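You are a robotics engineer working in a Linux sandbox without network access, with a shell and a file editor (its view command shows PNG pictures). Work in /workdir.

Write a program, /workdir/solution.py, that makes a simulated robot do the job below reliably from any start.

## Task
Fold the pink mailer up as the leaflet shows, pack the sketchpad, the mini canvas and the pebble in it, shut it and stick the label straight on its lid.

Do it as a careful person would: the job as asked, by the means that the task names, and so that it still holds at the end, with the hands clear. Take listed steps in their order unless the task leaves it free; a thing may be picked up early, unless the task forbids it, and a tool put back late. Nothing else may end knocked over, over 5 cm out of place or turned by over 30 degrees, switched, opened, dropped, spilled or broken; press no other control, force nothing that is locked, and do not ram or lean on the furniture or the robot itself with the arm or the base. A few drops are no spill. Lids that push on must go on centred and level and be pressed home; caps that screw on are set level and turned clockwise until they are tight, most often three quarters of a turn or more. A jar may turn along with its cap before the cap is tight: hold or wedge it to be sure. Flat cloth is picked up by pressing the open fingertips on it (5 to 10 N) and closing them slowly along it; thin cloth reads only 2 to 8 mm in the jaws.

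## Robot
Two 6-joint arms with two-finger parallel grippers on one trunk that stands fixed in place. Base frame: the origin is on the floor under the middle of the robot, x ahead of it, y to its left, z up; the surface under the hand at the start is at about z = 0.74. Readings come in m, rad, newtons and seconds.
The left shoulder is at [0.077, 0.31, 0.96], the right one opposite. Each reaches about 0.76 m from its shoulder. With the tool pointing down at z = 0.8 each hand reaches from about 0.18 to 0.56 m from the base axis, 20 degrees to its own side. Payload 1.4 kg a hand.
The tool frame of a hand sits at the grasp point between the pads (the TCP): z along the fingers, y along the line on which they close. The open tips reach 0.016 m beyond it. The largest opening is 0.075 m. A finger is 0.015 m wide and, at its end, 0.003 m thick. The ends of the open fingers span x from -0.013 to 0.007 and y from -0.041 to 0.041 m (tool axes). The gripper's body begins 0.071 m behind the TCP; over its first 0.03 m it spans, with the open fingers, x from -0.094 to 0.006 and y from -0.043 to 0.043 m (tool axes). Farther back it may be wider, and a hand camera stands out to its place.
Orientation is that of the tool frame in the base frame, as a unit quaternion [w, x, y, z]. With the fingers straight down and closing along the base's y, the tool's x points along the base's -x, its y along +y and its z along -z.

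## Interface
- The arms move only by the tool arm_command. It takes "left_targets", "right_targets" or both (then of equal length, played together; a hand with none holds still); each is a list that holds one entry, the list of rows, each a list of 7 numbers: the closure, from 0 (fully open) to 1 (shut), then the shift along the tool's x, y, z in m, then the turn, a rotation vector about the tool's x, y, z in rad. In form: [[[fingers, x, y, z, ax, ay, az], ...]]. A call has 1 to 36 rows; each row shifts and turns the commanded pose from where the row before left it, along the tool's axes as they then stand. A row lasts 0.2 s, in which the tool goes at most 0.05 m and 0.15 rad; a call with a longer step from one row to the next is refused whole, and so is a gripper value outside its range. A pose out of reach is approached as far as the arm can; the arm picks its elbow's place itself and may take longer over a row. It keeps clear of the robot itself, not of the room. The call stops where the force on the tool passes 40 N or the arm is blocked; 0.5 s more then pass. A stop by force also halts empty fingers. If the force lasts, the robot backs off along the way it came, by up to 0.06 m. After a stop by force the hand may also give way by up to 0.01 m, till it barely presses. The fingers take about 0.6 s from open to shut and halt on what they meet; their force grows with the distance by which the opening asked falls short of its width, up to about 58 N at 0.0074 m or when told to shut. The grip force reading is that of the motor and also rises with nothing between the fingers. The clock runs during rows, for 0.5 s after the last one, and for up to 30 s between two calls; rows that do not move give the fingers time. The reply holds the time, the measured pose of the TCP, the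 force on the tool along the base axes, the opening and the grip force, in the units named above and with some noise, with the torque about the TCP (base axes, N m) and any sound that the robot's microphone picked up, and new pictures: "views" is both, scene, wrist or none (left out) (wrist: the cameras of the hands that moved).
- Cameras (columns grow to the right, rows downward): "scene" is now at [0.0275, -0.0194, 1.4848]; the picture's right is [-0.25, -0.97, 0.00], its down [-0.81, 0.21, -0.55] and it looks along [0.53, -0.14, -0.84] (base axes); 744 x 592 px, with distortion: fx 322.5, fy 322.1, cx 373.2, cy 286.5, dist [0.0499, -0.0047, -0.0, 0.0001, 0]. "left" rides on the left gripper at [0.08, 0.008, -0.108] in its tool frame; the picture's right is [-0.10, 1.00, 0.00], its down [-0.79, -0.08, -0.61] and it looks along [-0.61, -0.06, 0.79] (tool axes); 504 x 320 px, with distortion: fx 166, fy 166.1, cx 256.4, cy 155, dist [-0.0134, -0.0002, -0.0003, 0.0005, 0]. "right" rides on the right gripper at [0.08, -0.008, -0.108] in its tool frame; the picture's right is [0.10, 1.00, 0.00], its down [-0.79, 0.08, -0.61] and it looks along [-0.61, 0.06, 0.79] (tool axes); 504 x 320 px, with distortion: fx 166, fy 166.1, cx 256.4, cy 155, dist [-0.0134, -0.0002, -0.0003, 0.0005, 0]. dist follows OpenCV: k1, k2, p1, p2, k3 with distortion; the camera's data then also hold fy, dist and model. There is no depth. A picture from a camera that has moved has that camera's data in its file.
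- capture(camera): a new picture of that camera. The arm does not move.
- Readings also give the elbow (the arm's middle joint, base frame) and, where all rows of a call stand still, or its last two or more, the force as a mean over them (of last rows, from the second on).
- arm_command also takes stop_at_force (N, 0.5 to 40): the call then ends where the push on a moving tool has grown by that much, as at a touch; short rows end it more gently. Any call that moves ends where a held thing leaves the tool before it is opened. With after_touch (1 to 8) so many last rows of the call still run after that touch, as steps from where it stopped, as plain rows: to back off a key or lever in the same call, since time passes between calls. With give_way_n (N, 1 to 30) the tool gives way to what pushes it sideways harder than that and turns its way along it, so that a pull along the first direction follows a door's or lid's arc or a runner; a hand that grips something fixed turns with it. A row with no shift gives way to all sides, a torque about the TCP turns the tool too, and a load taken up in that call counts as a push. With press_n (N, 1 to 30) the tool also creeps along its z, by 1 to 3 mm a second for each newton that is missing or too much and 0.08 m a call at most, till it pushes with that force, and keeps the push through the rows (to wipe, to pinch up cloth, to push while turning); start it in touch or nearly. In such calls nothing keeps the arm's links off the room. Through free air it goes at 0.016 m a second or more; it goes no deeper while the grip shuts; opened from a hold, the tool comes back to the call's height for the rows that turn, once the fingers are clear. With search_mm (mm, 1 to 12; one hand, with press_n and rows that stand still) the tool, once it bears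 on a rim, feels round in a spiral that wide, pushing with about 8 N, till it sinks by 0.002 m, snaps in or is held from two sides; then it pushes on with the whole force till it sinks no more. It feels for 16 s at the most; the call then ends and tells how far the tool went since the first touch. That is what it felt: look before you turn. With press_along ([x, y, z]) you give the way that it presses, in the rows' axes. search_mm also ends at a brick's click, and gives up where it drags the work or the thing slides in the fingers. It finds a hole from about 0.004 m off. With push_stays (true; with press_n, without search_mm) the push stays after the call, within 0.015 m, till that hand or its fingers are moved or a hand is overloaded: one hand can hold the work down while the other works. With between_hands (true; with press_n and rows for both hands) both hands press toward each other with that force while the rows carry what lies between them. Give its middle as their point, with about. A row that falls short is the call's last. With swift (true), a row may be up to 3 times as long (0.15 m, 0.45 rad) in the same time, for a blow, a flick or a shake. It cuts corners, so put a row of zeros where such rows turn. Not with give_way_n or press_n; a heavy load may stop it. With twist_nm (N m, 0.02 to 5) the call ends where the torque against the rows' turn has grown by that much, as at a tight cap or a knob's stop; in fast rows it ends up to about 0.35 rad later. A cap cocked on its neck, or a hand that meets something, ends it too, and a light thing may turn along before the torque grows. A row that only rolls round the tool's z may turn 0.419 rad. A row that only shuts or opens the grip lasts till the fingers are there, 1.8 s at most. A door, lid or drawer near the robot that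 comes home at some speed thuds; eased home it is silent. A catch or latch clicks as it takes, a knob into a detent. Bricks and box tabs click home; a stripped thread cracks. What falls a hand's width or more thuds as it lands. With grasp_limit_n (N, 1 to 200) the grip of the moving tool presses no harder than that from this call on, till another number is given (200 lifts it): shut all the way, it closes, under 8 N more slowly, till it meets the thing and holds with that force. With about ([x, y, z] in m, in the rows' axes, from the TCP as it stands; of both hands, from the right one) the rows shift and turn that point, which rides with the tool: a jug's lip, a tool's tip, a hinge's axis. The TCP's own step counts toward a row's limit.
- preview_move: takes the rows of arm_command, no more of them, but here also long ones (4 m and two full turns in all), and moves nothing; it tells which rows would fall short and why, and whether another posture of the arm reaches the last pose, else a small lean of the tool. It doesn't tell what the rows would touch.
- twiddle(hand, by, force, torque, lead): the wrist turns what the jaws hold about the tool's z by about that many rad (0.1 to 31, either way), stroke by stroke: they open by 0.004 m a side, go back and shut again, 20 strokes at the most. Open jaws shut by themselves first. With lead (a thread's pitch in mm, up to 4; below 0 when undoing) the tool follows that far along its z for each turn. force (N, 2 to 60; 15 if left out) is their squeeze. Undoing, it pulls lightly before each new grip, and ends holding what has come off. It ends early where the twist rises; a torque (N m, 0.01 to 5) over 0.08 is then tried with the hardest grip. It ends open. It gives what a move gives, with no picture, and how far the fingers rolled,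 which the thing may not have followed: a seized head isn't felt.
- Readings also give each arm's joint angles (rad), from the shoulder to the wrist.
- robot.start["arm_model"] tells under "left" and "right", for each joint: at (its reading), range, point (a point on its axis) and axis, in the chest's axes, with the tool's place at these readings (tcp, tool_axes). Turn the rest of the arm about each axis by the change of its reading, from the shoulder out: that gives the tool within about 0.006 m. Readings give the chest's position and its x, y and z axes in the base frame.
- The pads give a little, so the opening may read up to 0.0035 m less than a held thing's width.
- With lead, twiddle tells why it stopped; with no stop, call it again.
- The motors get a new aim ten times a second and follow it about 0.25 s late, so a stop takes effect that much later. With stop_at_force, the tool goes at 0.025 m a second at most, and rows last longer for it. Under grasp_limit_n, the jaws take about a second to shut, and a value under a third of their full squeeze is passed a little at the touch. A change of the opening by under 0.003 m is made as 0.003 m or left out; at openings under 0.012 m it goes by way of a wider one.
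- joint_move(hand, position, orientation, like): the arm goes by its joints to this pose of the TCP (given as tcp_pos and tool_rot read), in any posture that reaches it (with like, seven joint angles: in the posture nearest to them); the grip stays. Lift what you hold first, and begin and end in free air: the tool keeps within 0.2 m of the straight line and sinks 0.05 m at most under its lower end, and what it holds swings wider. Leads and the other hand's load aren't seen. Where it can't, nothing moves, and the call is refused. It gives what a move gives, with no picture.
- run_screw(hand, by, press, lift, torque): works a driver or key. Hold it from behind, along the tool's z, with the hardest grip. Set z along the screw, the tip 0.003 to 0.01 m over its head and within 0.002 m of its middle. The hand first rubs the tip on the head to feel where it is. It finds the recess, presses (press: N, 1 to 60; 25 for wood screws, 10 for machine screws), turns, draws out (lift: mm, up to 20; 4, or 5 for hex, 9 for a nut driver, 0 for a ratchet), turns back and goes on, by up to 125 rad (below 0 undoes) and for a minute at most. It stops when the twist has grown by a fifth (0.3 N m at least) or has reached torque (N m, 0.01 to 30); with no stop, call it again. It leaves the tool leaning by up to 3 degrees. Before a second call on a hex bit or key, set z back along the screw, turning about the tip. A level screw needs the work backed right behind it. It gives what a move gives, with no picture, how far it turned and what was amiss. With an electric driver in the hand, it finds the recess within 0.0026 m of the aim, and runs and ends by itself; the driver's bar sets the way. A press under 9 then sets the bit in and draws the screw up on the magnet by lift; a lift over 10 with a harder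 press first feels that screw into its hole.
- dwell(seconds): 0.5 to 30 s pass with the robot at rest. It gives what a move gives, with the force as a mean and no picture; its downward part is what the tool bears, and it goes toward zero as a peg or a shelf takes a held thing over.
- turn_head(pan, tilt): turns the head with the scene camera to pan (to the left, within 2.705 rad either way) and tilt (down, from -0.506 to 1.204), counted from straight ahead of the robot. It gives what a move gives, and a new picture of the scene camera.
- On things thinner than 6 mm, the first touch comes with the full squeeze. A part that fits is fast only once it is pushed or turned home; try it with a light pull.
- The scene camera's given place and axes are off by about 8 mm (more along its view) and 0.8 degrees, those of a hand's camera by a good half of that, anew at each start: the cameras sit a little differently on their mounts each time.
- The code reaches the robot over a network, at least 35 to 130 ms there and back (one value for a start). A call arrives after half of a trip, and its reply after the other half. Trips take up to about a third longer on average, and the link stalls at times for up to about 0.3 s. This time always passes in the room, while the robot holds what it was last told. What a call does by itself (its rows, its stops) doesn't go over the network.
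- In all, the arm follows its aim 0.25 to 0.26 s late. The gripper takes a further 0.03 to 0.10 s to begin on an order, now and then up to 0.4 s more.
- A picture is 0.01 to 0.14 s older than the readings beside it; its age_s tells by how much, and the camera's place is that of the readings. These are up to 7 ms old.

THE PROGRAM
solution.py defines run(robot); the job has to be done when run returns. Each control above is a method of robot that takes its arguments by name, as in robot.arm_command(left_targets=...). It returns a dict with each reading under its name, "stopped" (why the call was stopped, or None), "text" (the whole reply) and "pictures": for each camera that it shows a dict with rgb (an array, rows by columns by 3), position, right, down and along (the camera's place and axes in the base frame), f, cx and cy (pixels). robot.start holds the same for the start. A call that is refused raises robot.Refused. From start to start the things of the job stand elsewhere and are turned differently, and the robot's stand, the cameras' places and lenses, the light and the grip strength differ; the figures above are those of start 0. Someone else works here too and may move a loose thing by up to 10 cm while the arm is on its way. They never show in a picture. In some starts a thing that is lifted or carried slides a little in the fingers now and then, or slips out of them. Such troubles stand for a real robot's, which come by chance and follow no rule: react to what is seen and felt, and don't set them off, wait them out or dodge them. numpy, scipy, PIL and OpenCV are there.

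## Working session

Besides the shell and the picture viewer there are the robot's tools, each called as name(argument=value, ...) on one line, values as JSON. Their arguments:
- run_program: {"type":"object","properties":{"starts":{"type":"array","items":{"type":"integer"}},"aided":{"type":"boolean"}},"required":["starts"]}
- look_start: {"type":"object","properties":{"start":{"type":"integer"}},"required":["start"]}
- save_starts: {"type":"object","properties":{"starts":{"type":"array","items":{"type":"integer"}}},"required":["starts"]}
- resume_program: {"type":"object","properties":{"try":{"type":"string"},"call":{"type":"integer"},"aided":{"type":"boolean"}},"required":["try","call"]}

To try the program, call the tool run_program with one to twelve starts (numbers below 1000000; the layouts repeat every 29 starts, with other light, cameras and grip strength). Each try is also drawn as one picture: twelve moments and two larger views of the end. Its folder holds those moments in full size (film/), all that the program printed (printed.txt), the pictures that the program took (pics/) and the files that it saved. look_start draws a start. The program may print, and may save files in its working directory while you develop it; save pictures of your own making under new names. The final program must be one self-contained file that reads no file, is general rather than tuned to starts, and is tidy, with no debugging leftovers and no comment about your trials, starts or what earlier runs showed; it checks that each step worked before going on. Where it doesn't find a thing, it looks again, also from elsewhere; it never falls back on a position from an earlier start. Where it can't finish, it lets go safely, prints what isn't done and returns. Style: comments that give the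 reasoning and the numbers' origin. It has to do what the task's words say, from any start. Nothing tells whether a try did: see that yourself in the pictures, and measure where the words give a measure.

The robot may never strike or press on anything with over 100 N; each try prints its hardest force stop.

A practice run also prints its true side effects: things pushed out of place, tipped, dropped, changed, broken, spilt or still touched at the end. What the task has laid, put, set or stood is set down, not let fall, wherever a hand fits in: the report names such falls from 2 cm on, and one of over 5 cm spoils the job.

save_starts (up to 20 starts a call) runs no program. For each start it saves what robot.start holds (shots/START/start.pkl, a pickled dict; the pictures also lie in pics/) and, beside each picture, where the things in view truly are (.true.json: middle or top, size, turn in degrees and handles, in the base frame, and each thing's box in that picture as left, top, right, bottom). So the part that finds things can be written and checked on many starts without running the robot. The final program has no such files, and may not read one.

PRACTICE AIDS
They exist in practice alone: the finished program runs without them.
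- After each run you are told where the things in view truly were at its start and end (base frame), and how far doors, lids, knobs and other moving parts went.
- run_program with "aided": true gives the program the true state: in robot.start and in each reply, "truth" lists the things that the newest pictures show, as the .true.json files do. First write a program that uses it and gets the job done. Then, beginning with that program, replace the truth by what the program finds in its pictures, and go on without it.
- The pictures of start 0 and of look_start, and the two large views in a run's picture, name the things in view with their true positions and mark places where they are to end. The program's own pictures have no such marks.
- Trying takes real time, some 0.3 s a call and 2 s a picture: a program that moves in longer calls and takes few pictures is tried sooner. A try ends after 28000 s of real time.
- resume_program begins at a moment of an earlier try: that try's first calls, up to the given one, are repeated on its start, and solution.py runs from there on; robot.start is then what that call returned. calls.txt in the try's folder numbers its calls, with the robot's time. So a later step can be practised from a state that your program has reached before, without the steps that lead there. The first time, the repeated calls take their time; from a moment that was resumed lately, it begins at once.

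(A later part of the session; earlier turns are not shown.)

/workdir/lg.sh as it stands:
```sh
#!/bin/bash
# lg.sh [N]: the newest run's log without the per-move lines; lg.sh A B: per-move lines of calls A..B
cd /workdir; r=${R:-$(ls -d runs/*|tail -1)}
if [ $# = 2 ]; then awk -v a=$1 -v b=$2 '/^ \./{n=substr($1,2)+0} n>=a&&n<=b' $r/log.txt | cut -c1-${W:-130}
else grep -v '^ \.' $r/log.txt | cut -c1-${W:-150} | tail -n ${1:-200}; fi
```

```bash
cd /workdir && grep -v '^ \.' runs/088_start73/log.txt | sed -n '/locking the left/,$p' | cut -c1-170 | head -70
```

```text
== locking the left side | call 164 t 417 real 683 [383 -319 -62]
> close_at (0.37 -0.24 -130) ease 0.02 the other arm 
> close_at (0.37 -0.24 -134) ease 0.18 the other arm 
> bring_there (0.37 -0.24 -134) ease 0.18 the card meets things 
> bring_there (0.37 -0.24 -134) ease 0.18 the card meets things 
> drag R -1 1 -8 (0.378 -0.287 -134) 
look166 r  220/23 dm[1 0 1] d[1 2 -0] h[0 -0 -0]0.1 back=-2(-0) Lbe=87(88)
look171 r  219/24 dm[-1 -3 1] d[-0 1 0] h[0 -0 0]0.2 back=-1(0) Lbe=87(89)
> drag R 1 1 -8 (0.37 -0.24 -134) ease 0.27 the card meets things 
look173 r  217/23 dm[-2 -5 1] d[-1 -2 -0] h[-0 -0 -0]0.1 back=-1(0) Rbe=87(88)
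look178 r  209/31 dm[-2 -3 1] d[-1 -1 0] h[0 -0 0]0.1 back=-1(0) Rbe=87(89)
> hold_base L -0.015 -0.042 (-13 -27) 
> raise_wall R 1 1 32 -28 1 ease 0.29 the trunk 
look186 r  212/18 dm[-3 -2 1] d[-0 0 -0] h[0 -0 -0]0.1 back=-1(0) Rbe=87(88)
stroke back=60 dm[3 2 -1] 
look196 r  129/43 dm[-4 -4 1] d[-1 -1 -0] h[-0 0 0]0.0 back=19(20) Rbe=87(88)
stroke back=80 dm[4 4 -1] 
look204 r  137/43 dm[-3 -4 0] d[1 0 -0] h[-0 -0 0]0.2 back=32(33) Rbe=87(88)
stroke back=84 dm[4 4 -1] 
> hold_ear L -1 -43 ease 0.53 other things 
look214 l  144/64 dm[-0 -1 1] d[4 3 -0] h[3 1 3]0.5 front=46 back=84(84) lid=1 Lbe=87(88) Lo=19(19)
> capture R 1 6 0.02 ease 0.23 the other arm 
look223 r  174/37 dm[1 2 -0] d[-3 -8 8] h[-1 -0 -1]0.2 front=44(45) back=85(86) Lo=19(19) Rfe=85(88) Rbe=86
one Lbe=82 Rfe=95 dm[-1 -2 0] 
two Lbe=82 Rfe=94 dm[-1 -2 0] 
> roll_side L -1 -25 44 44 ease 0.14 the other arm 
look236 l  283/59 dm[-3 -3 0] d[-4 -4 1] h[-1 1 -1]0.3 front=90(90) back=84(84) lid=-1 Lo=20(19) Lt=47(49) Li=14(13) Rfe=85(93)
shut Li=111 Lo=90 Lt=69 Rfe=94 dm[3 1 -1] 
look262 l  266/42 dm[1 -2 1] d[3 -0 0] h[0 -0 1]0.1 Lo=47(50) Lt=63(51) Li=45(57) Rfe=85(93)
> roll_side L -1 -31 44 44 ease -0.09 the other arm SLACK
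look265 l  229/32 dm[1 -2 1] d[-0 0 -0] h[0 1 0]0.2 front=92(92) back=79 lid=-2 Lo=50(50) Lt=62(51) Li=44(57) Rfe=85(93)
locking the left side: no room to hold ear: out of reach
== looking round | call 265 t 581 real 976 [368 -254 -127]
look275 s  342/70 dm[-16 6 0] d[-7 -3 1] h[-1 0 1]0.1 base=43 front=47(54) back=44(44) Lfe=88(89) Lbe=87 Lo=46 Lt=62 Li=45 Lw=-3 Rfe=85(88) Rbe=84(84) Ro=0(0) Rt=-1(-0) R
> overview R 0.318 -0.378 -20 
look277 r  259/57 dm[-15 8 1] d[1 1 0] h[1 -1 1]0.5 Li=45(57)
look278 r  276/38 dm[-15 8 0] d[-0 0 -0] h[0 -0 0]0.0 base=43 front=51(54) back=44(44) Lfe=88(89) Lbe=88 Lo=46 Lt=61 Li=45(57) Lw=-2 Rfe=86(88) Rbe=82(84) Ro=0(0) Rt=-1(-
== locking the left side | call 278 t 603 real 1001 [369 -256 -126]
> close_at (0.39 -0.12 -85) ease -0.22 other things SLACK
> close_at (0.39 -0.12 -85) ease -0.22 other things SLACK
locking the left side: no room to bring there: out of reach
== looking round | call 278 t 603 real 1025 [369 -256 -126]
look280 s  338/48 dm[-16 6 1] d[-2 2 0] h[-0 0 0]0.0 base=43 front=54(54) back=44(44) Lfe=87(89) Lbe=86 Lo=46 Lt=61 Li=46 Lw=-3 Rfe=86(88) Rbe=83(84) Ro=0(0) Rt=-0(-0) Ri
> overview R 0.318 -0.378 -20 
look282 r  283/36 dm[-16 7 1] d[0 1 0] h[1 -1 -0]0.1 Li=45(57)
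look283 r  276/42 dm[-16 7 1] d[0 0 -0] h[0 -0 0]0.0 base=43 front=51(54) back=44(44) Lfe=87(89) Lbe=88 Lo=45 Lt=61 Li=45(57) Lw=-2 Rfe=86(88) Rbe=82(84) Ro=0(0) Rt=-1(-0
== locking the left side | call 283 t 634 real 1052 [368 -257 -125]
> close_at (0.39 -0.12 -85) ease -0.21 the other arm SLACK
> close_at (0.39 -0.12 -85) ease -0.21 the other arm SLACK
locking the left side: no room to bring there: out of reach
== looking round | call 283 t 634 real 1073 [368 -257 -125]
look285 s  328/41 dm[-17 7 1] d[-3 3 0] h[0 0 0]0.0 base=43 front=54(54) back=44(44) Lfe=88(89) Lbe=87 Lo=46 Lt=61 Li=46 Lw=-2 Rfe=86(88) Rbe=83(84) Ro=0(0) Rt=-1(-0) Ri=
> overview R 0.317 -0.377 -20 
look287 r  280/41 dm[-16 7 1] d[0 0 -0] h[0 -0 0]0.1 Li=45(57)
look288 r  280/42 dm[-16 7 1] d[-0 0 0] h[0 -0 -0]0.0 base=43 front=51(54) back=44(44) Lfe=88(89) Lbe=88 Lo=45 Lt=60 Li=45(57) Lw=-2 Rfe=86(88) Rbe=82(84) Ro=1(0) Rt=-1(-
== locking the left side | call 288 t 663 real 1098 [368 -257 -125]
> close_at (0.39 -0.12 -85) ease -0.23 the other arm SLACK
> close_at (0.39 -0.12 -85) ease -0.23 the other arm SLACK
locking the left side: no room to bring there: out of reach
== looking round | call 288 t 663 real 1120 [368 -257 -125]
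look290 s  341/41 dm[-16 7 1] d[-2 3 -0] h[-0 0 0]0.0 base=43 front=54(54) back=44(44) Lfe=87(89) Lbe=87 Lo=46 Lt=61 Li=46 Lw=-2 Rfe=86(88) Rbe=80(84) Ro=0(0) Rt=-1(-0) R
> overview R 0.318 -0.377 -20 
look292 r  270/50 dm[-16 7 1] d[0 0 -0] h[0 -0 0]0.0 Li=46(57)
look293 r  284/42 dm[-16 7 1] d[-0 -0 0] h[0 0 -0]0.0 base=43 front=51(54) back=44(44) Lfe=87(89) Lbe=88 Lo=46 Lt=60 Li=46(57) Lw=-2 Rfe=85(88) Rbe=81(84) Ro=0(0) Rt=-1(-
== locking the left side | call 293 t 693 real 1147 [368 -257 -125]
> close_at (0.39 -0.12 -85) ease -0.22 the other arm SLACK
> close_at (0.39 -0.12 -85) ease -0.22 the other arm SLACK
locking the left side: no room to bring there: out of reach
== looking round | call 293 t 693 real 1168 [368 -257 -125]
look295 s  341/39 dm[-16 7 1] d[-2 3 -0] h[0 0 0]0.0 base=43 front=54(54) back=43(44) Lfe=87(89) Lbe=86 Lo=46 Lt=61 Li=47 Lw=-2 Rfe=85(88) Rbe=80(84) Ro=-0(0) Rt=-0(-0) R
```

```bash
cd /workdir && sed -n '/^def hold_base/,/^def lock_right/p' src/fold.py
```

```text
def hold_base(G, arm, X, Y, lean):
    def W(up, **pace):
        return way(G.box.frame, [X, Y, .004 + up], FRONT, lean, gap=0, **pace)

    G.jump(arm, W(.09))
    G.move(arm, W(.012, speed=.1), W(0, speed=.04), W(0, push=downward(16)))
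    arm.let_go = lambda: G.move(arm, W(.005), W(.09))


def hook_flap(G, arm, s, pitch):
    """Gets a finger under the side flap's lifted edge and swings the flap up past upright; it then rests at 44 degrees."""
    def W(u, Z, lean, **pace):
        return way(G.box.frame, [s * (.0931 + u), 0, Z + .008 * abs(sin(pitch))], FRONT, (s * lean, pitch), (s, 0, 0), .035, **pace)

    G.jump(arm, W(.15, .075, 40, wait=1))
    look(G, arm, loose={('inner', s): 4, ('outer', s): 3})
    G.box.expect({('outer', s): 7, ('inner', s): 4}, {('outer', s): 43}, {('outer', s): 22})
    arc = [W(*polar(.108, a) + (0, CARD / 2), 40 - a / 8, push=(-2 * s * sin(a), 0, 2 * cos(a)), speed=.1) for a in range(12, 109, 12)]
    G.move(arm, W(.15, .015, 40), W(.145, .008, 40, speed=.05), W(.11, .008, 40, speed=.06), *arc,
           W(.02, .115, 25, speed=.1), W(.06, .13, 30), W(.11, .14, 35, wait=1))
    check(G, arm)


def crease_top(G, arm, s, pitch, lean):
    """Breaks the crease at the top of an outer wall. It is the stiffer of the two there and would stay straight in the roll.

    The jaws slide down over the inner wall and grip right up to that crease, so that a turn of the hand bends it alone.
    """
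    W, flap = at_side(G.box, s, -.03, pitch), (('outer', s), ('top', s), ('inner', s))

    def V(outer, slope, gap, out=0, force=0, **pace):
        middle, across = on_outer(outer) + out * np.array([-cos(slope), sin(slope)]), polar(gap / 2, 90 - slope)
        return W(middle + across, middle - across, force, share=.5, **pace)

    def lie_of_flap():
        outer, top, inner = (G.box.angle[name] for name in flap)
        return outer, outer + max(20, top + inner) - 8

    G.jump(arm, V(*lie_of_flap(), .045, .09, wait=1))
    look(G, arm, loose={flap[0]: 4, flap[2]: 4})
    outer, slope = lie_of_flap()
    G.box.expect(dict(zip(flap, (8, 6, 6))), *[dict(zip(flap, angles)) for angles in ((22, 47, 15), (9, 50, 12), (18, 8, 48), (10, 5, 30))])
    G.move(arm, V(outer, slope - 2, .045, .04), V(outer, slope - 4, .036, .012, speed=.08, wait=1))
    G.move(arm, G.trimmed(arm, V(outer, slope - 6, .036, -.0025, speed=.04)))
    G.clasp(arm, 0, 30)
    G.move(arm, *[V(outer + u * (12 - outer), slope - 6 + u * (96 + lean - slope), CARD, -.0025 * (1 - u), 5 * u, grip=0, turn=.5)
                  for u in (.25, .5, .75, 1)])
    G.say('bend', arm)  #dev
    G.move(arm, V(24, 108, CARD, force=3, grip=0), V(24, 92, CARD, grip=0, turn=.5), V(24, 92, .035), V(24, 80, .04, .1, wait=1),
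           squeeze=HARD)
    check(G, arm, .008)


def hook_left(G):
    G.do(hold_base, [(G.right, X, 0, (lean, pitch)) for X, lean in ((.04, 15), (.065, 30)) for pitch in PITCHES[:4]])
    G.do(hook_flap, [(G.left, -1, pitch) for pitch in PITCHES])
    G.release(G.right)


def crease_side(G, s, arms):
    G.do(crease_top, [(arm, s, pitch, lean) for arm in arms for lean in (32, 26) for pitch in (-8, -15, -22, -30)])


# ------------------------------------------------------------------------------------------- the front and back walls

def raise_wall(G, arm, s, t, first, last, keep):
    """Bends a wall up by its ear in strokes, in each of which the hand's pitch goes from first to last.

    With keep, the hand stays on the ear with the wall upright; else the wall is left resting at about 45 degrees.
    """
    box, name, W = G.box, WALL[t], functools.partial(on_ear, G.box, s, t)
    loose = {name: 6, ear(t, s): 6}

    def V(angle, *height_and_jaws, **pace):
        return W(angle, first - t * (angle - start), *height_and_jaws, **pace)

    G.jump(arm, W(box.angle[name], -5, .06, True, wait=1))
    look(G, arm, loose=loose)
    G.move(arm, W(box.angle[name], first / 2, .035, True))
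    for stroke in range(5):
        start = box.angle[name]
        bend = min(98, start + abs(last - first))
        # The card lags the hand by some 4 degrees, and the lid's weight takes 4 from where the back wall rests.
        rest = max(start, rest_after(bend - 4) - 4 * (t > 0))
        box.expect(loose, {name: rest})
        G.move(arm, V(start, 0, True, speed=.08), V(start, wait=1))
        confirm_grip(G, arm, 'the ear')
        final = keep and bend > 88
        if final:
            # The other hand has kept the blank from rocking between the strokes, and has to be gone before this one.
            G.release(G.other(arm))
            G.park(G.other(arm))
        G.move(arm, *[V(a, push=downward(6), turn=.5) for a in np.linspace(start, bend, 5)[1:]])
        G.say('stroke', arm)  #dev
        if final:
            G.need(bend, 85, 96, 'the strokes are too short')
            box.bend({name: bend - 6})
            arm.let_go = lambda: G.move(arm, V(bend - 4), V(bend - 4, 0, True), V(bend - 4, .05, True), W(90, -25, .1, True))
            return
        G.move(arm, *[V(a, push=downward(3)) for a in np.linspace(bend, rest + 2, 3)[1:]], V(rest), V(rest, 0, True))
        box.bend({name: rest})
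        if not keep and (rest > 40 or stroke == 3):
            G.need(rest, 25, 40, 'the strokes are too short')
            G.move(arm, V(rest, .03, True), W(rest, -5, .06, True, wait=1))
            return check(G, arm, .006)
        sight(G, arm, loose=loose)
    raise Trouble('the back wall does not come upright')


def rock_down(G, arm, first):
    """Brings a blank that has rocked back onto its lid down on its base again, and keeps it there by a back ear."""
    box = G.box
    start, end = box.angle['back'] - box.angle['base'], box.angle['back']

    def W(wall, *height_and_jaws, **pace):
        return on_ear(box, arm.s, 1, wall, first - (wall - start), *height_and_jaws, **pace)

    G.jump(arm, W(start, .07, True, wait=1))
    look(G, arm, .006, {'base': 4, 'back': 4, ear(1, arm.s): 6})
    G.move(arm, W(start, .035, True), W(start, 0, True, speed=.08), W(start, wait=1))
    confirm_grip(G, arm, 'the ear')
    G.move(arm, *[W(wall, push=downward(6), turn=.5) for wall in np.linspace(start, end + 4, 4)[1:]])
    box.bend({'base': 0})
    arm.let_go = lambda: G.move(arm, W(end), W(end, 0, True), W(end, .05, True))


def hold_ear(G, arm, s, pitch):
    """Takes the upright back wall over by its other ear."""
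    def W(wall, *height_and_jaws, inwards=0, **pace):
        w = on_ear(G.box, s, 1, wall, pitch + 90 - wall, *height_and_jaws, **pace)
        w.tip[:3, 3] -= s * inwards * G.box.frame[:3, 0]
        return w

    # A side flap that has been rolled in vain hangs over the ears, and the outer finger pushes it aside from within.
    overhang = flap_end(G.box, s) > -.035
    G.jump(arm, W(90, .07 + .025 * overhang, True, inwards=.045 * overhang, wait=1))
    # An ear that leans out may have pressed the side flap down.
    look(G, arm, .006, {'front': 3, 'back': 4, ear(1, s): 5, ('outer', s): 5, 'lid': 3}, [{}, {('outer', s): 5}])
    wall = G.box.angle['back']
    G.move(arm, W(wall, .034, True, inwards=.045 * overhang), W(wall, .034, True, speed=.06), W(wall, 0, True, speed=.08), W(wall, wait=1))
    confirm_grip(G, arm, 'the ear')
    G.move(arm, W(95, push=downward(10)))
    G.box.bend({'back': 89, ('outer', s): min(G.box.angle['outer', s], 28)})
    arm.let_go = lambda: G.move(arm, W(91), W(91, 0, True), W(91, .09, True))


def capture(G, arm, s, tilt, y):
    """Holds both walls upright with one hand, its fingertips on the top edges of the two ears of one side.

    One fingertip presses squarely on the front ear's edge, which lets it drag the front wall up to its stop. The other one
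    then lands on the back ear. An ear's edge is level for 32 mm from its wall; y is how far along it the first tip lands.
    """
    box, gap = G.box, OPEN - .004

    def edge(t, wall):
        out = y * cos(box.angle[ear(t, s)]) * np.interp(wall, (70, 92), (1, .4))
        return np.r_[s * (.0905 + out), on_wall(t, wall, y, .061)]

    def W(a, b, wall=92, **pace):
        # The hand leans away from the other one at first, but not at the end, where its wrist would ride up on the lid.
        return pair(box.frame, a, b, (s, 0, 0), (s * np.interp(wall, (45, 80), (12, tilt)), 0), **pace)

    def V(wall, off=0, force=0, up=0, **pace):
        normal, along = np.r_[0, polar(1, 180 - wall)], np.r_[0, polar(1, 90 - wall)]
        p = edge(-1, wall) + off * normal + up * UP
        return W(p, p + np.r_[0, polar(gap, 6)], wall, push=.04 * max(0, wall - start) * along - force * normal, **pace)

    start = box.angle['front']
    G.jump(arm, V(start, .012, up=.03, wait=1))
    # A finger that has slipped off an ear before has bent it outwards.
    look(G, arm, .006, {'front': 5, 'back': 3, ear(-1, s): 6, ear(1, s): 4, ('outer', -s): 6}, [{}, {ear(-1, s): 72}])
    start, arm.let_go = box.angle['front'], lambda: withdraw(G, arm, OPEN, .08)
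    G.move(arm, V(start, .012, speed=.08, wait=1))
    G.move(arm, G.trimmed(arm, V(start, speed=.04)), V(start + 3, force=4, speed=.03), V(start + 15, force=8, speed=.05),
           *[V(wall, force=9, speed=.06) for wall in np.linspace(start + 15, 94, 4)[1:]])
    G.say('one', arm)  #dev
    # A finger that has missed the edge sinks by as much as it was to push, or is held back by the wall.
    if not G.rehearsing and (arm.lag[2] < -.006 or length(arm.lag) > .016) and not FAKE:
        return False
    a, across = edge(-1, 92), np.array([0, 1, 0])
    G.move(arm, W(a, a + gap * across, share=.2, push=(0, 2, -14), turn=.3), W(a, a + gap * across, share=.5, push=(0, 1, -20), wait=1),
           # At their stops the walls lean in by 2 degrees, and would catch the inner wall on their top edges.
           W(a - .004 * across, a + gap * across, share=.53, push=downward(20), wait=1))
    G.say('two', arm)  #dev
    # A good hold ends within 4 mm. Beyond that, the front wall is drawing the finger down its ear.
    if not G.rehearsing and arm.lag @ box.frame[:3, 1] < -.0065 and not FAKE:
        return False
    box.bend({'front': 89, 'back': 90})
    box.expect({}, {}, {('outer', -s): 42}, {'back': 46}, {'front': 45}, {'front': 45, 'back': 46})


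def sagging(box):
    """Whether the hand that holds the walls had better take them anew."""
    return not (box.locked or rolled(box.angle, -1)) and min(box.angle['front'], box.angle['back']) < (81 if box.sags < 3 else 72)


def draw_walls_in(G, arm):
    """The hand that holds both walls closes by 3 mm, which brings the back wall up by 3 degrees."""
    w = arm.aim
    G.move(arm, Way(pose(p=-.0015 * G.box.frame[:3, 1]) @ w.tip, w.at, w.grip - .0032, w.push, wait=2))


def note_click(G, s):
    box = G.box
    if 'click' in G.heard and s not in box.locked:
        box.locked = (*box.locked, s)
        box.bend({**dict.fromkeys((('outer', s), ('top', s), ('inner', s), ear(-1, s), ear(1, s)), 90), 'front': 88, 'back': 88, 'lid': 0})
        box.expect({'front': 3, 'back': 3, 'lid': 3})
    return s in box.locked


def roll_side(G, arm, s, *posture):
    G.heard = ''
    try:
        roll_over(G, arm, s, *posture)
    finally:
        note_click(G, s)


def roll_over(G, arm, s, pitch, lean, low_lean):
    """Raises an outer wall, rolls the inner one over the ears, and pushes it down till its tabs click into the base."""
    box, W, holder = G.box, at_side(G.box, s, -.015, pitch), G.other(arm)
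    flap = ('outer', s), ('top', s), ('inner', s)

    def inner_tip(p, gap, lean, *push, **pace):
        return W(p, p - polar(gap, lean), *push, **pace)

    def outer_tip(q, gap, lean, *push, **pace):
        return W(q + polar(gap, lean), q, *push, **pace)

    def under(outer, off=0, force=0, **pace):
        # While the wall is flatter than the fingers, their side lifts its upper edge; later their tips push on its face.
        tilt = np.interp(outer, (30, 100), (low_lean, 25))
        normal, reach = min(tilt, 90 - outer), np.interp(outer, (40, 80), (low_lean / 1800, .014))
        inwards, Z = on_outer(outer) + polar(reach, normal - 90) - polar(np.interp(outer, (40, 60), (.008, .004)) + off, normal)
        return inner_tip((inwards, max(Z, .006)), .001, tilt, force, outer - 90, grip=0, **pace)

    def across(Z, gap, force=0, lean=0, inwards=.0034, **pace):
        return outer_tip((inwards, Z) - polar(gap / 2, lean), gap, lean, force, share=.5, **pace)

    def on_ridge(Z, force=0, **pace):
        return across(Z, .003, force, 6, .0075, **pace)

    def level():
        return .016 if G.rehearsing else apply(arm.tcp, TIP)[2] - TABLE

    def hear_click():
        if note_click(G, s):
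            G.release(holder)
            G.park(holder)

    def outside():
        return min(-.079, flap_end(box, s) - .014)

    G.jump(arm, inner_tip((outside(), .085), .04, lean - 6, wait=1))
    look(G, arm, .004, {'front': 5, 'back': 7, 'lid': 2, ear(-1, -s): 4, flap[0]: 6, flap[1]: 4, flap[2]: 6}, box.guesses)
    if box.angle['back'] < 68:
        raise Trouble('the walls have fallen back')
    if sagging(box):
        return
    # The ear of a wall that leans out stands too high for the inner wall to reach its slots.
    if holder.let_go and not box.locked and box.angle['back'] < (88 if box.angle[flap[0]] > 38 else 84.5):
        draw_walls_in(G, holder)
    box.expect(dict.fromkeys(flap, 8), *[dict(zip(flap, angles)) for angles in ((49, 55, 58), (49, 56, 34), (90, 73, 106), (45, 50, 15))])
    start = box.angle[flap[0]]
    if start < 38:
        # The shut fingers lift the outer wall from below and bend it past upright, so that it comes to rest half up.
        G.move(arm, inner_tip((outside(), .045), .001, low_lean), under(start, .014, speed=.08), under(start, .004, speed=.04),
               *[under(outer, force=3, speed=.08) for outer in np.linspace(start, 102, 6)[1:]],
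               under(70), under(45, .002), inner_tip((-.06, .05), .001, low_lean))
    if rolled(box.angle, s):
        G.move(arm, across(.095, .034, lean=10, wait=2), across(.05, .034, lean=3), across(.018, .034, lean=3, speed=.08, wait=1))
    else:
        # One finger pushes the outer wall up and the other one the inner wall over; the hand turns upright and goes down.
        G.move(arm, inner_tip((-.043, .075), .044, lean - 2, wait=1), *[
            outer_tip(on_outer(outer, r, off), gap, tilt, *push, speed=.08) for outer, r, off, gap, tilt, *push in (
                (50, .056, .006, .044, lean - 2, 2, 20), (70, .052, .002, .044, 38, 4, 10), (90, .05, .0015, .038, 35, 5, 20),
                (90, .044, .002, .036, 14, 4, 60), (90, .03, .002, .036, 3, 5, 90))],
               outer_tip((-.002, .017), .034, 4, 5, speed=.06, wait=2))
    # The tabs rub over the base on their way to the slots. They only get there if the jaws shut low down and don't push.
    Z = level()
    G.move(arm, outer_tip((-.002, Z), .034, 3))
    if Z < .045:
        G.move(arm, across(Z - .002, SIDE_WALL, grip=0, wait=3), squeeze=HARD)
    G.say('shut', arm)  #dev
    upright = G.rehearsing or .005 < arm.opening < .0115 or FAKE
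    for squeeze in (10, 6):
        if upright and 'click' not in G.heard:
            # Jaws that are eased slide down, and their friction takes the inner wall along.
            Z = level()
            try:
                G.move(arm, across(Z, SIDE_WALL, grip=0), across(Z - .005, SIDE_WALL, 20, grip=0, wait=2), squeeze=squeeze)
            except Trouble:
                # As the tabs go in, the fingertips may land on the base and stop the call.
                if 'click' not in G.heard:
                    raise
    Z = level()
    G.move(arm, across(Z, SIDE_WALL, grip=arm.grip), across(Z, .022, wait=1))
    hear_click()
    G.move(arm, across(max(Z, .045), .022), across(.083, .022, lean=10), squeeze=HARD)
    if upright and s not in box.locked:
        # Tabs that have stopped on the slots' edges go in under a push on the wall's top.
        G.move(arm, on_ridge(.078, wait=1))
        G.move(arm, G.trimmed(arm, on_ridge(.069, speed=.04)), on_ridge(.067, 20, wait=2), on_ridge(.07), on_ridge(.09))
        G.heard += 'click' * (G.rehearsing or FAKE)
        hear_click()
    G.move(arm, outer_tip((-.025, .115), .04, 10, share=.5, wait=1))
    if sight(G, arm, .006, box.loose, box.guesses):
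        box.expect({})
    # Tabs may also slip home unheard. A wall that stays up through four such tries has nowhere else to be.
    box.silent_rolls = (box.silent_rolls + 1) * (upright and rolled(box.angle, s) and s not in box.locked)
    if box.silent_rolls == 4:
        G.heard += 'click'
        hear_click()


def press_ridge(G, arm, s, camera, lean):
    def W(Z, force=0, **pace):
        return way(G.box.frame, [s * .0865, -.028, Z], (camera, 0, 0), lean, gap=0, push=downward(force), **pace)

    G.jump(arm, W(.135, wait=1))
    look(G, arm, .006, {'lid': 3})
    G.move(arm, W(.078, speed=.1, wait=1))
    G.move(arm, G.trimmed(arm, W(.069, speed=.04)), W(.067, 24, wait=2))
    G.say('ridge', arm)  #dev
    G.move(arm, W(.07), W(.12))


def press_home(G, s):
    """The tabs catch with the wall's top 10 degrees short of level. Only an upright hand has the 24 N for the rest of the way."""
    G.box.pressed = (*G.box.pressed, s)
    G.do(press_ridge, [(arm, s, camera, (s * lean, pitch)) for pitch in (-3, -12) for lean in (0, 10)
                       for arm in (G.arms[s > 0], G.arms[s < 0]) for camera in (-s, s)])


EAR_PITCHES = (-33, -38, -43, -27)
ROLL_LEANS = (44, 44), (36, 36), (36, 16)   # the last is for where the feeder stands close beside the flap


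def raise_front(G):
    G.do(raise_wall, [(G.right, 1, -1, first, last, False) for first, last in ((-35, 25), (-30, 25), (-25, 25), (-20, 25), (-25, 18))])


def roll_left(G):
    G.do(roll_side, [(G.left, -1, pitch, *leans) for leans in ROLL_LEANS for pitch in (-25, -19, -31)])


def raise_back(G):
    if G.box.angle['base'] > 6:
        G.do(rock_down, [(G.right, first) for first in (15, 5, 25)])
    G.do(hold_base, [(G.left, -.015, -.042, (-13, pitch)) for pitch in (-27, -33)])
    G.do(raise_wall, [(G.right, 1, 1, first, last, True) for first, last in ((25, -42), (25, -34), (18, -42), (32, -28))])


def close_left(G):
    """The walls only stay up once a side is locked, so the right hand keeps them up while the left one rolls its side."""
    for attempt in range(5):
        if attempt == 0 or sagging(G.box):
            # Where the back wall has sagged, its fingertip was too near the end of the level edge.
            y = .025 if attempt and G.box.angle['back'] < 81 else .02
            G.box.sags += attempt > 0
            G.do(hold_ear, [(G.left, -1, pitch) for pitch in EAR_PITCHES])
            if not any(G.do(capture, [(G.right, 1, tilt, y) for tilt in (3, 6)]) for _ in range(3)):
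                raise Trouble('the finger slips off the front ear')
        roll_left(G)
        if G.box.locked:
            return
    raise Trouble('the left side has not clicked')


def lock_left(G):
    """With its lid upright the blank fits where it didn't, so where room is scarce it is slid on by the raised back wall."""
    def close_at(G, place):
        G.box.place = place
        G.box.bend({'back': 90, 'base': 0})
        weigh_place(G, G.box.frame)
        G.move(G.right, on_ear(G.box, 1, 1, 94, -38))
        G.right.let_go = lambda: None
        close_left(G)

    def raise_and_close(G):
        raise_back(G)
        for _ in range(3):
            if remoteness(best, G.box.place) < .2 or G.ease_of(close_left, floor=enough + G.slack):
                break
            # The ear's crease is upright now, so the blank swings about it and may lag by 15 degrees.
            G.need(.2, 0, 1, 'the blank follows badly')
            slide(G, G.right, best)
            press(G, G.right, 6)
            look(G, G.right, .012, {'back': 3, ear(1, 1): 10, ('outer', 1): 4, ('outer', -1): 4})
        close_left(G)

    best = best_place(G, (.39, -.12, -130), close_at)
    enough = min(.1, G.ease_of(close_at, best) / 2)
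    arrange(G, best, raise_and_close)


def lock_right(G):
```

```bash
cd /workdir && R=runs/088_start73 W=120 ./lg.sh 236 265
```

```text
 .238 r [84 -3 63] e [-2 1 1] [0 0 0] F [0 2 22] g71.6/0 stops so far: 1
 .240 l [-151 -17 45] e [2 -2 -5] [-0 0 -0] F [0 0 -1] g0.0/44 stops so far: 1
 .242 l [-65 -25 4] e [-4 -10 -15] [-2 1 -0] F [0 2 5] g34.7/0 stops so far: 1
 .244 l [-64 -21 6] e [-3 -6 1] [-1 1 -0] F [0 -3 1] g34.0/0 stops so far: 1
 .246 l [-91 -19 5] e [-1 -4 4] [-1 -0 -0] F [-1 -0 1] g8.4/60 stops so far: 1
shut Li=111 Lo=90 Lt=69 Rfe=94 dm[3 1 -1] 
 .249 l [-89 -22 -0] e [1 -7 -0] [-1 -0 -1] F [-1 -2 16] g9.1/13 stops so far: 1
 .251 l [-90 -21 -0] e [-0 -6 5] [-1 -0 -0] F [-0 -0 18] g9.3/6 stops so far: 1
 .253 l [-90 -15 9] e [-1 -0 10] [0 0 -0] F [1 1 -1] g22.3/0 stops so far: 1
 .255 l [-88 -19 76] e [1 -4 -7] [-1 -0 0] F [0 -0 0] g22.6/2 stops so far: 1
 .257 l [-86 -15 80] e [-0 0 2] [0 0 0] F [-1 1 -0] g3.0/0 stops so far: 1
 .259 l [-86 -18 84] e [-1 -3 -6] [-1 1 -0] F [1 0 0] g3.0/0 stops so far: 1
 .261 l [-100 -21 108] e [-2 -6 -10] [-2 0 -0] F [-0 -1 -1] g39.5/0 stops so far: 1
look262 l  266/42 dm[1 -2 1] d[3 -0 0] h[0 -0 1]0.1 Lo=47(50) Lt=63(51) Li=45(57) Rfe=85(93)
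> roll_side L -1 -31 44 44 ease -0.09 the other arm SLACK
 .264 l [-173 -19 80] e [-1 -4 -5] [-1 0 0] F [-0 3 -1] g39.5/0 stops so far: 1
look265 l  229/32 dm[1 -2 1] d[-0 0 -0] h[0 1 0]0.2 front=92(92) back=79 lid=-2 Lo=50(50) Lt=62(51) Li=44(57) Rfe=85(93)
locking the left side: no room to hold ear: out of reach
== looking round | call 265 t 581 real 976 [368 -254 -127]
```

View /workdir/runs/088_start73/look275.jpg

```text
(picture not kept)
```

```bash
cd /workdir && cat lab.py | head -60; sed -n '/^def on_ear/,/^def at_side/p' src/place.py; sed -n '/    def weigh(self/,/    def move(/p' src/motion.py
```

```text
"""offline helpers: pictures of runs with their truth"""
import glob,json,pickle,re,sys,time,os
_d=os.getcwd(); os.makedirs('/tmp/lab',exist_ok=True); os.chdir('/tmp/lab')
exec(compile(''.join(open(f'/workdir/src/{f}.py').read() for f in 'kin model motion sight desk place fold pack shut label main dev'.split() if os.path.exists(f'/workdir/src/{f}.py')),'lab_src','exec'))
os.chdir(_d); print=builtins.print
from montage import montage
np.set_printoptions(precision=2,suppress=True,linewidth=150)
def records(path):
    f=open(path,'rb'); o=[]
    while True:
        try: o.append(pickle.load(f))
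        except EOFError: return o
def pic(fn):
    c=json.load(open(fn.replace('.png','.json'))); c['rgb']=cv2.imread(fn)[...,::-1].copy(); return c
def truth(i):
    return {x['name']:x for c in ['scene','left','right'] for x in json.load(open(f'/workdir/shots/{i}/pics/000_{c}.true.json'))['things']}
def rig_at(run,n=None):
    """the rig as it was at a mark of that run"""
    m=[m for m in records(run+'/marks.pkl') if n is None or m['n']<=n][-1]
    G=Rig.__new__(Rig); vars(G).update(m['extra']); G.box=Mailer((0,0,0)); vars(G.box).update(m['box']); G.desk=Desk(); vars(G.desk).update(m['desk'])
    G.arms=G.left,G.right=Arm.__new__(Arm),Arm.__new__(Arm)
    for a,d in zip(G.arms,m['arms']): vars(a).update(d); a.aim=Way(None,TIP,0); vars(a.aim).update(d['aim'])
    G.robot=type('R',(),dict(tr=m['tr'],n=m['n'],fresh=set()))(); return G
def dry_at(i,name,k=0):
    """the rig at a mark of a dry run"""
    n=[m['n'] for m in records(f'/workdir/dry/{i}/marks.pkl') if m['name'] and name in m['name']][k]
    return rig_at(f'/workdir/dry/{i}',n)
def area(G,work,xs,ys,yaws,clear=False):
    """a map of ease (0-9) or of the first letter of what is in the way"""
    code={'out of reach':'r','a joint ends':'j','the wrist is singular':'w','the trunk':'t','the other arm':'a','the table':'T','other things':'o','the mailer':'m','the card meets things':'c',"the table's edge":'e'}
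    if clear: G.desk.clouds={}; G.desk.put('x',[(2,2,2)]); G.desk.outline=np.float32([[0,-1],[0,1],[1,1],[1,-1]])
    for a in G.arms: a.let_go=a.hold=None
    def at(G,p):
        for a in G.arms: G.park(a)
        G.box.place=np.array(p,float); weigh_place(G,G.box.frame); work(G)
    print('yaw '+' '.join(('x=%.2f'%x).ljust(len(ys)) for x in xs),'y',ys[0],ys[-1])
    for yaw in yaws:
        row=[]
        for x in xs:
            s=''
            for y in ys:
                e=G.ease_of(at,(x,y,yaw)); s+=str(min(9,int(e*10))) if e>0 else code.get(G.why,'?')
            row.append(s.ljust(6))
        print('%4d'%yaw,*row)
def history(run,name,a=0,b=9999):
    """true angle of a panel whenever it changed"""
    o=[];last=None
    for n,_,_,d in records(run+'/rec.pkl'):
        for t in d.get('truth') or []:
            if t['name']=='pink mailer '+name and a<=n<=b and (last is None or abs(t['now']-last)>1.5): last=t['now']; o.append('%d:%.0f'%(n,last))
    return ' '.join(o)
def text(run,n): return ' | '.join(l for l in [r for r in records(run+'/rec.pkl') if r[0]==n][0][3]['text'].split('\n') if not l.startswith(('t:','left_','right_','chest','head')))
def relook(run,n,loose={},guesses=({},),slide=.004,bend={},true=True):
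    """repeats the look of call n from the last mark's state (with the true place and angles known before, if true)"""
    G=rig_at(run,n); recs=records(run+'/rec.pkl'); k,name,kw,d=[r for r in recs if r[0]==n][0]
    for m,_,_,r in recs:
        if m<=n:
            for t in r.get('truth') or []: G.robot.tr[t['name']]=t
            for a in G.arms:
                if a.side+'_opening' in r: a.read(r)
def on_ear(box, s, t, wall, pitch, up=0, opened=False, **pace):
    """The waypoint for a grip on an ear's middle. Open jaws straddle the ear where it leans at rest."""
    Y, Z = on_wall(t, wall, .036, .036)
    X = .0905 + opened * cos(box.angle[ear(t, s)]) * np.interp(wall, (0, 90), (.046, .034))
    return way(box.frame, [s * X, Y + up * sin(pitch), Z + up * cos(pitch)], FRONT, (0, pitch),
               gap=opened * np.interp(wall, (0, 90), (.05, .032)), **pace)


def confirm_grip(G, arm, what, least=.0006, most=.005):
    if not G.rehearsing and not least < arm.opening < most and not FAKE:
        raise Trouble(what + ' is not in the jaws')


def at_side(box, s, Y, pitch):
    def weigh(self, arm, w):
        """Rehearses one waypoint. The hand's way round the card is part of each step; the forearm's is checked here."""
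        tcp = w.tcp
        q = arm.solve(tcp)
        change, share = arm.give(q, w.at, w.push)
        beyond = q + change
        self.need(share, .48, .66, 'the push is too weak')
        # A nearly straight elbow and a wrist near its singular poses follow their commands badly.
        stretch = (UPPER_ARM + FOREARM) * (1 - math.cos(max(0, min(q[2], beyond[2]) - STRAIGHT_ELBOW) / 2))
        self.need(stretch if stretch > .0015 else -1, .003, .025, 'out of reach')
        self.need(min((np.minimum(q, beyond) - RANGES[:, 0]).min(), (RANGES[:, 1] - np.maximum(q, beyond)).min()), .04, .16, 'a joint ends')
        self.need(min(q[4], math.pi - q[4]), .25, .4, 'the wrist is singular')
        balls = arm.balls(beyond)
        self.need(self.trunk_gap(balls), .008, .025, 'the trunk')
        self.need(self.arms_gap(arm, balls), .003, .022, 'the other arm')
        self.need(apply(tcp, CORNERS)[:, 2].min() - TABLE, .005, .013, 'the table')
        things, balls = self.desk.points, arm.balls(q + arm.offsets) + arm.shift
        gap = max(w.grip, 2 * abs(w.at[1]))
        self.need(min(hand_gap(tcp, gap, things), ball_gap(balls[:6], RADII[:6], things)), -.002, .018, 'other things')
        self.need(ball_gap(balls[1:5], RADII[1:5] - .015, self.box.points()), .003, .018, 'the mailer')
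        arm.q_aim, arm.aim = q, w

    # Moving

    def crowded(self, arm, rows):
        """Whether the controller would halt these rows before the other arm; the balls tell that only to 2 cm."""
        if length(self.other(arm).told[:3, 3] - rows[-1][1][:3, 3]) > .4:
            return False
        goals = [arm.told] + [goal for _, goal in rows[::-math.ceil(len(rows) / 36)][::-1]]
        targets = [row_between(a, b, arm.grip) for a, b in zip(goals, goals[1:])]
        return 'other arm' in self.call('preview_move', **{arm.side + '_targets': [targets]})['text']

    def dodged(self, arm, w):
        """The waypoint with the hand leaning 3 degrees away from the other arm, if it is near that."""
        balls, others = arm.balls(arm.solve(w.tcp)), self.other(arm).balls(self.other(arm).q_aim)
        gaps = cdist(balls, others) - APART[:, None] - APART
        i, j = np.unravel_index(gaps.argmin(), gaps.shape)
        turn = rot(.05 * (gaps[i, j] < .06) * unit(cross(balls[i] - w.tip[:3, 3], balls[i] - others[j])))
        return Way(pose(turn @ w.tip[:3, :3], w.tip[:3, 3]), w.at, w.grip, w.push, w.speed, w.turn, w.wait)

    def move(self, arm, *ways, squeeze=None):
```

```bash
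cd /workdir && sed -n '/^def relocate/,/^def pick/p' src/pack.py; sed -n '/^def match/,/^def overview/p' src/desk.py; grep -v '^ \.' runs/088_start60/log.txt | tail -32 | cut -c1-150
```

```text
def relocate(G, arm, name):
    """Looks for a thing from the hand above it. Returns whether it still lies where it lay: someone may have moved it."""
    if G.rehearsing:
        return True
    if FAKE: return True  #dev
    view, before = take_picture(G, arm)[0], G.desk.things[name]
    # A glare may take two thirds of the contrasts, but from so near nothing else shows a fifth of them.
    top = find(view, name, before, .12, box=None if in_box(G, name) else G.box, least=.25)
    if top is None:
        search(G, name)
        return False
    top[2, 3] = (TABLE + CARD if in_box(G, name) else G.desk.level(top[:3, 3])) + KINDS[name].height
    top = refine(view, KINDS[name], top)
    turn = wrap(heading_of(top) - heading_of(before), symmetry(name))
    G.desk.note(name, on_table(*top[:2, 3], heading_of(before) + turn) @ pose(p=(top[2, 3] - TABLE) * UP))
    return length(top[:3, 3] - before[:3, 3]) < .025 and abs(turn) < 12


def search(G, name):
    """Looks for a lost thing with the head camera. One that is nowhere on the table may have fallen into the box."""
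    for arm in G.arms:
        G.park(arm)
    for towards in (G.desk.board[:2, 3], (.4, 0), G.box.place):
        if find_on_table(G, take_picture(G, None, towards)[0], name):
            return
    x, y, _ = G.box.place
    G.do(overview, [(G.left, x - dx, y + dy, lean) for dy in (.03, .08) for dx in (.03, .06) for lean in (0, 20)])
    top = find(take_picture(G, G.left)[0], name, G.box.frame @ pose(p=(CARD + KINDS[name].height) * UP), .07)
    if top is None:
        raise Trouble(f'the {name} is not to be seen')
    G.desk.note(name, top)


def pick(G, arm, name, turn, pitch, off):
def match(view, kind, frame, reach, turn, box):
    """The pose in the frame's XY plane, within that reach and turn of the frame, where a thing's contrasts are strongest.

    Also returns the weakest of them there, as a share of its usual size. Each counts as in the third and fourth weakest
    sectors, so a glare or a finger may spoil one side, while edges and corners of other things show in too few.
    """
    grid, uv = view.chart(frame, reach + .07, .003)
    logs = np.log(view.sample(view.rgb, uv) + 10)
    allowed = (np.linalg.norm(grid, axis=2) <= reach) & view.holds(uv)
    if box is not None:
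        allowed &= view.sample(silhouette(view, box), uv) == 0
    best = -np.inf, frame, 0
    for angle in [0] if kind.round else np.arange(-turn, turn + 1, 7.5):
        kernels = list(zones(kind, angle))
        shares = np.array([np.sort([cv2.filter2D(logs @ np.float32(measure), -1, kernel[more] - kernel[less]) for kernel in kernels],
                                   axis=0)[2:4].mean(axis=0) / usual for measure, more, less, usual in kind.contrasts])
        score = np.where(allowed, shares.min(axis=0) + .3 * shares[0], -np.inf)
        at = np.unravel_index(score.argmax(), score.shape)
        if score[at] > best[0]:
            best = score[at], frame @ pose(spin(angle), [*grid[at], 0]), shares.min(axis=0)[at]
    return best[1:]


def refine(view, kind, top, rise=1e-6, tilt=1e-6):
    """Lays the outline of a thing's top on its edges. Its known size also tells its height and tilt, within those spreads."""
    outline = [polar(kind.width / 2, a) for a in range(0, 360, 10)] if kind.round else rectangle(kind.width, kind.depth)
    corners = np.pad(around(np.array(outline), .003), ((0, 0), (0, 1)))
    along = np.roll(corners, -1, axis=0) - corners
    place = corners + along / 2
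    # Where a side of the thing shows, the edge of its top is no border against what lies around.
    keep = (cross(along.T, UP).T * (apply(inv(top), view.pose[:3, 3]) - place)).sum(axis=1) * kind.height <= 0
    place, along = place[keep], along[keep]

    def image(change, step=0):
        return view.pixels(apply(inv(view.pose) @ top @ nudge(change), place + step))

    measure, more, *_ = kind.contrasts[0]
    picture, still = view.rgb @ np.float32(measure) * (1 if more == 'rim' else -1), np.zeros(6)
    change, _ = snap(view, picture, image, -normals(image(still, along) - image(still)),
                     np.array([.01, .01, rise, tilt, tilt, 1e-6 if kind.round else .15]), (5, 4, 3, 2, 2))
    return top @ nudge(change)


def find(view, name, frame, reach, turn=90, box=None, least=.42, **spreads):
    """The pose of a thing's top near the frame and about in its plane, and not behind the box; None if it isn't there."""
    top, share = match(view, KINDS[name], frame, reach, turn, box)
    top = refine(view, KINDS[name], top, **spreads)
    trace_find(view, name, top, share)  #dev
    return top if share > least else None


def table_chart(view, cell=.005):
    """The grid over all of the table that is within the arms' reach, and where its points show in the picture."""
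    middle = np.array([.5, -.1])
    grid, uv = view.chart(pose(p=[*middle, TABLE]), .8, cell)
    return grid + middle, uv


def shadow(view, angle, frame, cell):
    """The mailer's silhouette as the camera sees it against the table: polygons of points, in cells from its origin."""
    eye = view.pose[:3, 3]
    for T, outline in zip(frame @ panel_poses(angle.values()), OUTLINES):
        P = outline @ T[:3, :2].T + T[:3, 3]
        yield ((eye + (P - eye) * ((TABLE - eye[2]) / (P[:, 2:] - eye[2])) - frame[:3, 3])[:, :2] / cell)


def locate(G, view, turn):
    """Searches the whole table for the mailer, in each of the shapes that it may have and turned by up to so many degrees.

    Returns the guesses at its shape, the likeliest first.
    """
    grid, uv = table_chart(view)
    box, hue, results = G.box, view.sample(view.hue, uv), []
    evidence = (np.where(hue > PINK, 1, np.where(hue < GREEN, -1, -.3)) * view.holds(uv)).astype(np.float32)
    for (k, guess), heading in itertools.product(enumerate(box.guesses), box.place[2] + np.arange(-turn, turn + 1, 4)):
        kernel = np.zeros((129, 129), np.float32)
        for polygon in shadow(view, {**box.angle, **guess}, on_table(*box.place[:2], heading), .005):
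            cv2.fillPoly(kernel, [np.round(16 * (polygon + 64)).astype(np.int32)], 1, shift=4)
        # The card has to fill its silhouette, and also end there. A smaller shape loses by the pink that it leaves out.
        score = cv2.filter2D(evidence, -1, 2 * kernel - cv2.dilate(kernel, np.ones((7, 7))), borderType=cv2.BORDER_CONSTANT)
        at = np.unravel_index(score.argmax(), score.shape)
        results.append((score[at], *grid[at], heading, k))
    results.sort(reverse=True)
    box.place = np.array(results[0][1:4])
    G.doubt[30:, 30:] += np.diag([.015, .015, 4]) ** 2
    return [box.guesses[k] for k in dict.fromkeys(result[4] for result in results)]


def chart_table(G, view):
    """Takes the table's outline from its green, and all else within that outline for something to keep clear of."""
    grid, uv = table_chart(view)
    rgb, hue = view.sample(view.rgb, uv), view.sample(view.hue, uv)
    logs = np.log(rgb + 10)
    tint = logs[..., (0, 2)] - logs[..., 1:2]
    greenish = (hue < GREEN) & (tint[..., 0] < 0) & view.holds(uv)
    green = greenish & (np.linalg.norm(tint - np.median(tint[greenish], axis=0), axis=2) < .17)

    def opened(mask, size):
        return cv2.morphologyEx(mask.astype(np.uint8), cv2.MORPH_OPEN, np.ones((size, size), np.uint8)) > 0

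    def grown(mask, size):
        return cv2.dilate(mask.astype(np.uint8), np.ones((size, size), np.uint8)) > 0

    hull = cv2.convexHull(np.argwhere(opened(green, 5))[:, ::-1].astype(np.int32))[:, 0]
    G.desk.outline = grid[hull[:, 1], hull[:, 0]].astype(np.float32)
    table, card = np.zeros((2, *green.shape), np.uint8)
    cv2.fillConvexPoly(table, hull, 1)
    for polygon in shadow(view, G.box.angle, G.box.frame, .005):
        cv2.fillPoly(card, [np.round(polygon + (G.box.place[:2] - grid[0, 0]) / .005).astype(np.int32)], 1)
    taken = opened(~green & ~grown(card, 7) & ~grown(table == 0, 7), 3)
    # The leaflet is the one large, pale thing, and it stands tall. Cloth and the like lie no higher than 5 cm.
    pale = rgb[..., 0] > 1.45 * np.median(rgb[green][:, 0])
    leaflet = taken & grown(opened(grown(pale & taken, 11), 27), 5) & (grid[..., 0] > G.desk.outline[:, 0].min() + .35)
    board = taken & ~leaflet & (np.linalg.norm(grid - G.desk.board[:2, 3], axis=2) < .32)
    sparse = np.zeros_like(green)
    sparse[::3, ::3] = True
    for name, mask, heights in [('leaflet', leaflet, np.arange(0, .3, .04)), ('board', board, [BOARD]),
                                ('clutter', taken & ~leaflet & ~board, [0, .05])]:
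        # The rim will do for what is tall; the flat board could be overlooked from within.
        cells = mask & (grown(~mask, 7) | board) & sparse & (grid[..., 0] < .8)
        G.desk.put(name, [(*p, TABLE + z) for p in grid[cells] for z in heights])
    trace_chart(G, rgb, grid)  #dev


def find_on_table(G, view, name):
    """Searches the whole table for a thing; the label is told from its mirror image by the goods, which lie before it."""
    height = LABEL_HEIGHT if name == 'label' else BOARD + KINDS[name].height
    near, reach = (G.desk.board[:2, 3], .36) if G.desk.board is not None else ((.48, .08), .45)
    top = find(view, name, pose(p=[*near, TABLE + height]), reach, box=G.box)
    if top is not None and name == 'label':
        if apply(inv(top), np.median([G.desk.things[n][:3, 3] for n in GOODS], axis=0))[1] > 0:
            top = top @ pose(spin(180))
    if top is not None:
        G.desk.note(name, top)
    return top is not None


def overview(G, arm, x, y, lean):
packing the pebble: the pebble is not to be seen
== looking round | call 397 t 833 real 1331 [383 -109 -134]
look399 s  293/5 dm[-0 -2 0] d[4 1 0] h[0 -0 -0]0.0 
> overview R 0.334 -0.229 -20 
look401 r  182/5 dm[-0 -2 0] d[-0 0 -0] h[-0 -0 -0]0.1 
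look402 r  180/4 dm[-0 -2 0] d[0 -0 -0] h[0 0 -0]0.0 
== packing the pebble | call 402 t 844 real 1344 [384 -109 -134]
> pack L pebble 240 17 
find 405 pebble 0.02 [388 176 758] -0 err[33 187]39
find 407 pebble 0.26 [352 -14 758] -0 err[-3 -3]39
find 408 pebble 0.27 [352 -15 758] -0 err[-3 -4]39
find 409 pebble 0.18 [351 -13 758] -0 err[-4 -2]39
> overview L 0.354 -0.0792 20 
look411 l  298/31 dm[-1 -2 0] d[-0 -0 0] h[-0 0 0]0.0 
find 412 pebble 0.16 [361 -51 755] -134 err[6 -40]-5
packing the pebble: the pebble is not to be seen
== looking round | call 412 t 870 real 1376 [383 -109 -134]
look414 s  292/8 dm[-0 -2 0] d[4 1 0] h[0 0 -0]0.0 
> overview R 0.334 -0.229 -20 
look416 r  181/6 dm[-0 -2 0] d[0 0 -0] h[-0 -0 -0]0.1 
look417 r  181/5 dm[-0 -2 0] d[0 -0 -0] h[0 0 0]0.0 
== packing the pebble | call 417 t 881 real 1394 [384 -109 -134]
> pack L pebble 260 17 
find 420 pebble 0.00 [358 146 758] -0 err[3 157]39
find 422 pebble 0.29 [352 -13 758] 0 err[-3 -2]39
find 423 pebble 0.26 [352 -14 758] 0 err[-3 -3]39
find 424 pebble 0.21 [350 -13 758] -0 err[-5 -2]39
> overview L 0.354 -0.0793 20 
look426 l  296/27 dm[-0 -2 0] d[-0 -0 0] h[-0 0 0]0.0 
find 427 pebble 0.21 [357 -55 755] -134 err[2 -44]-5
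packing the pebble: the pebble is not to be seen
== looking round | call 427 t 906 real 1423 [384 -109 -134]
```

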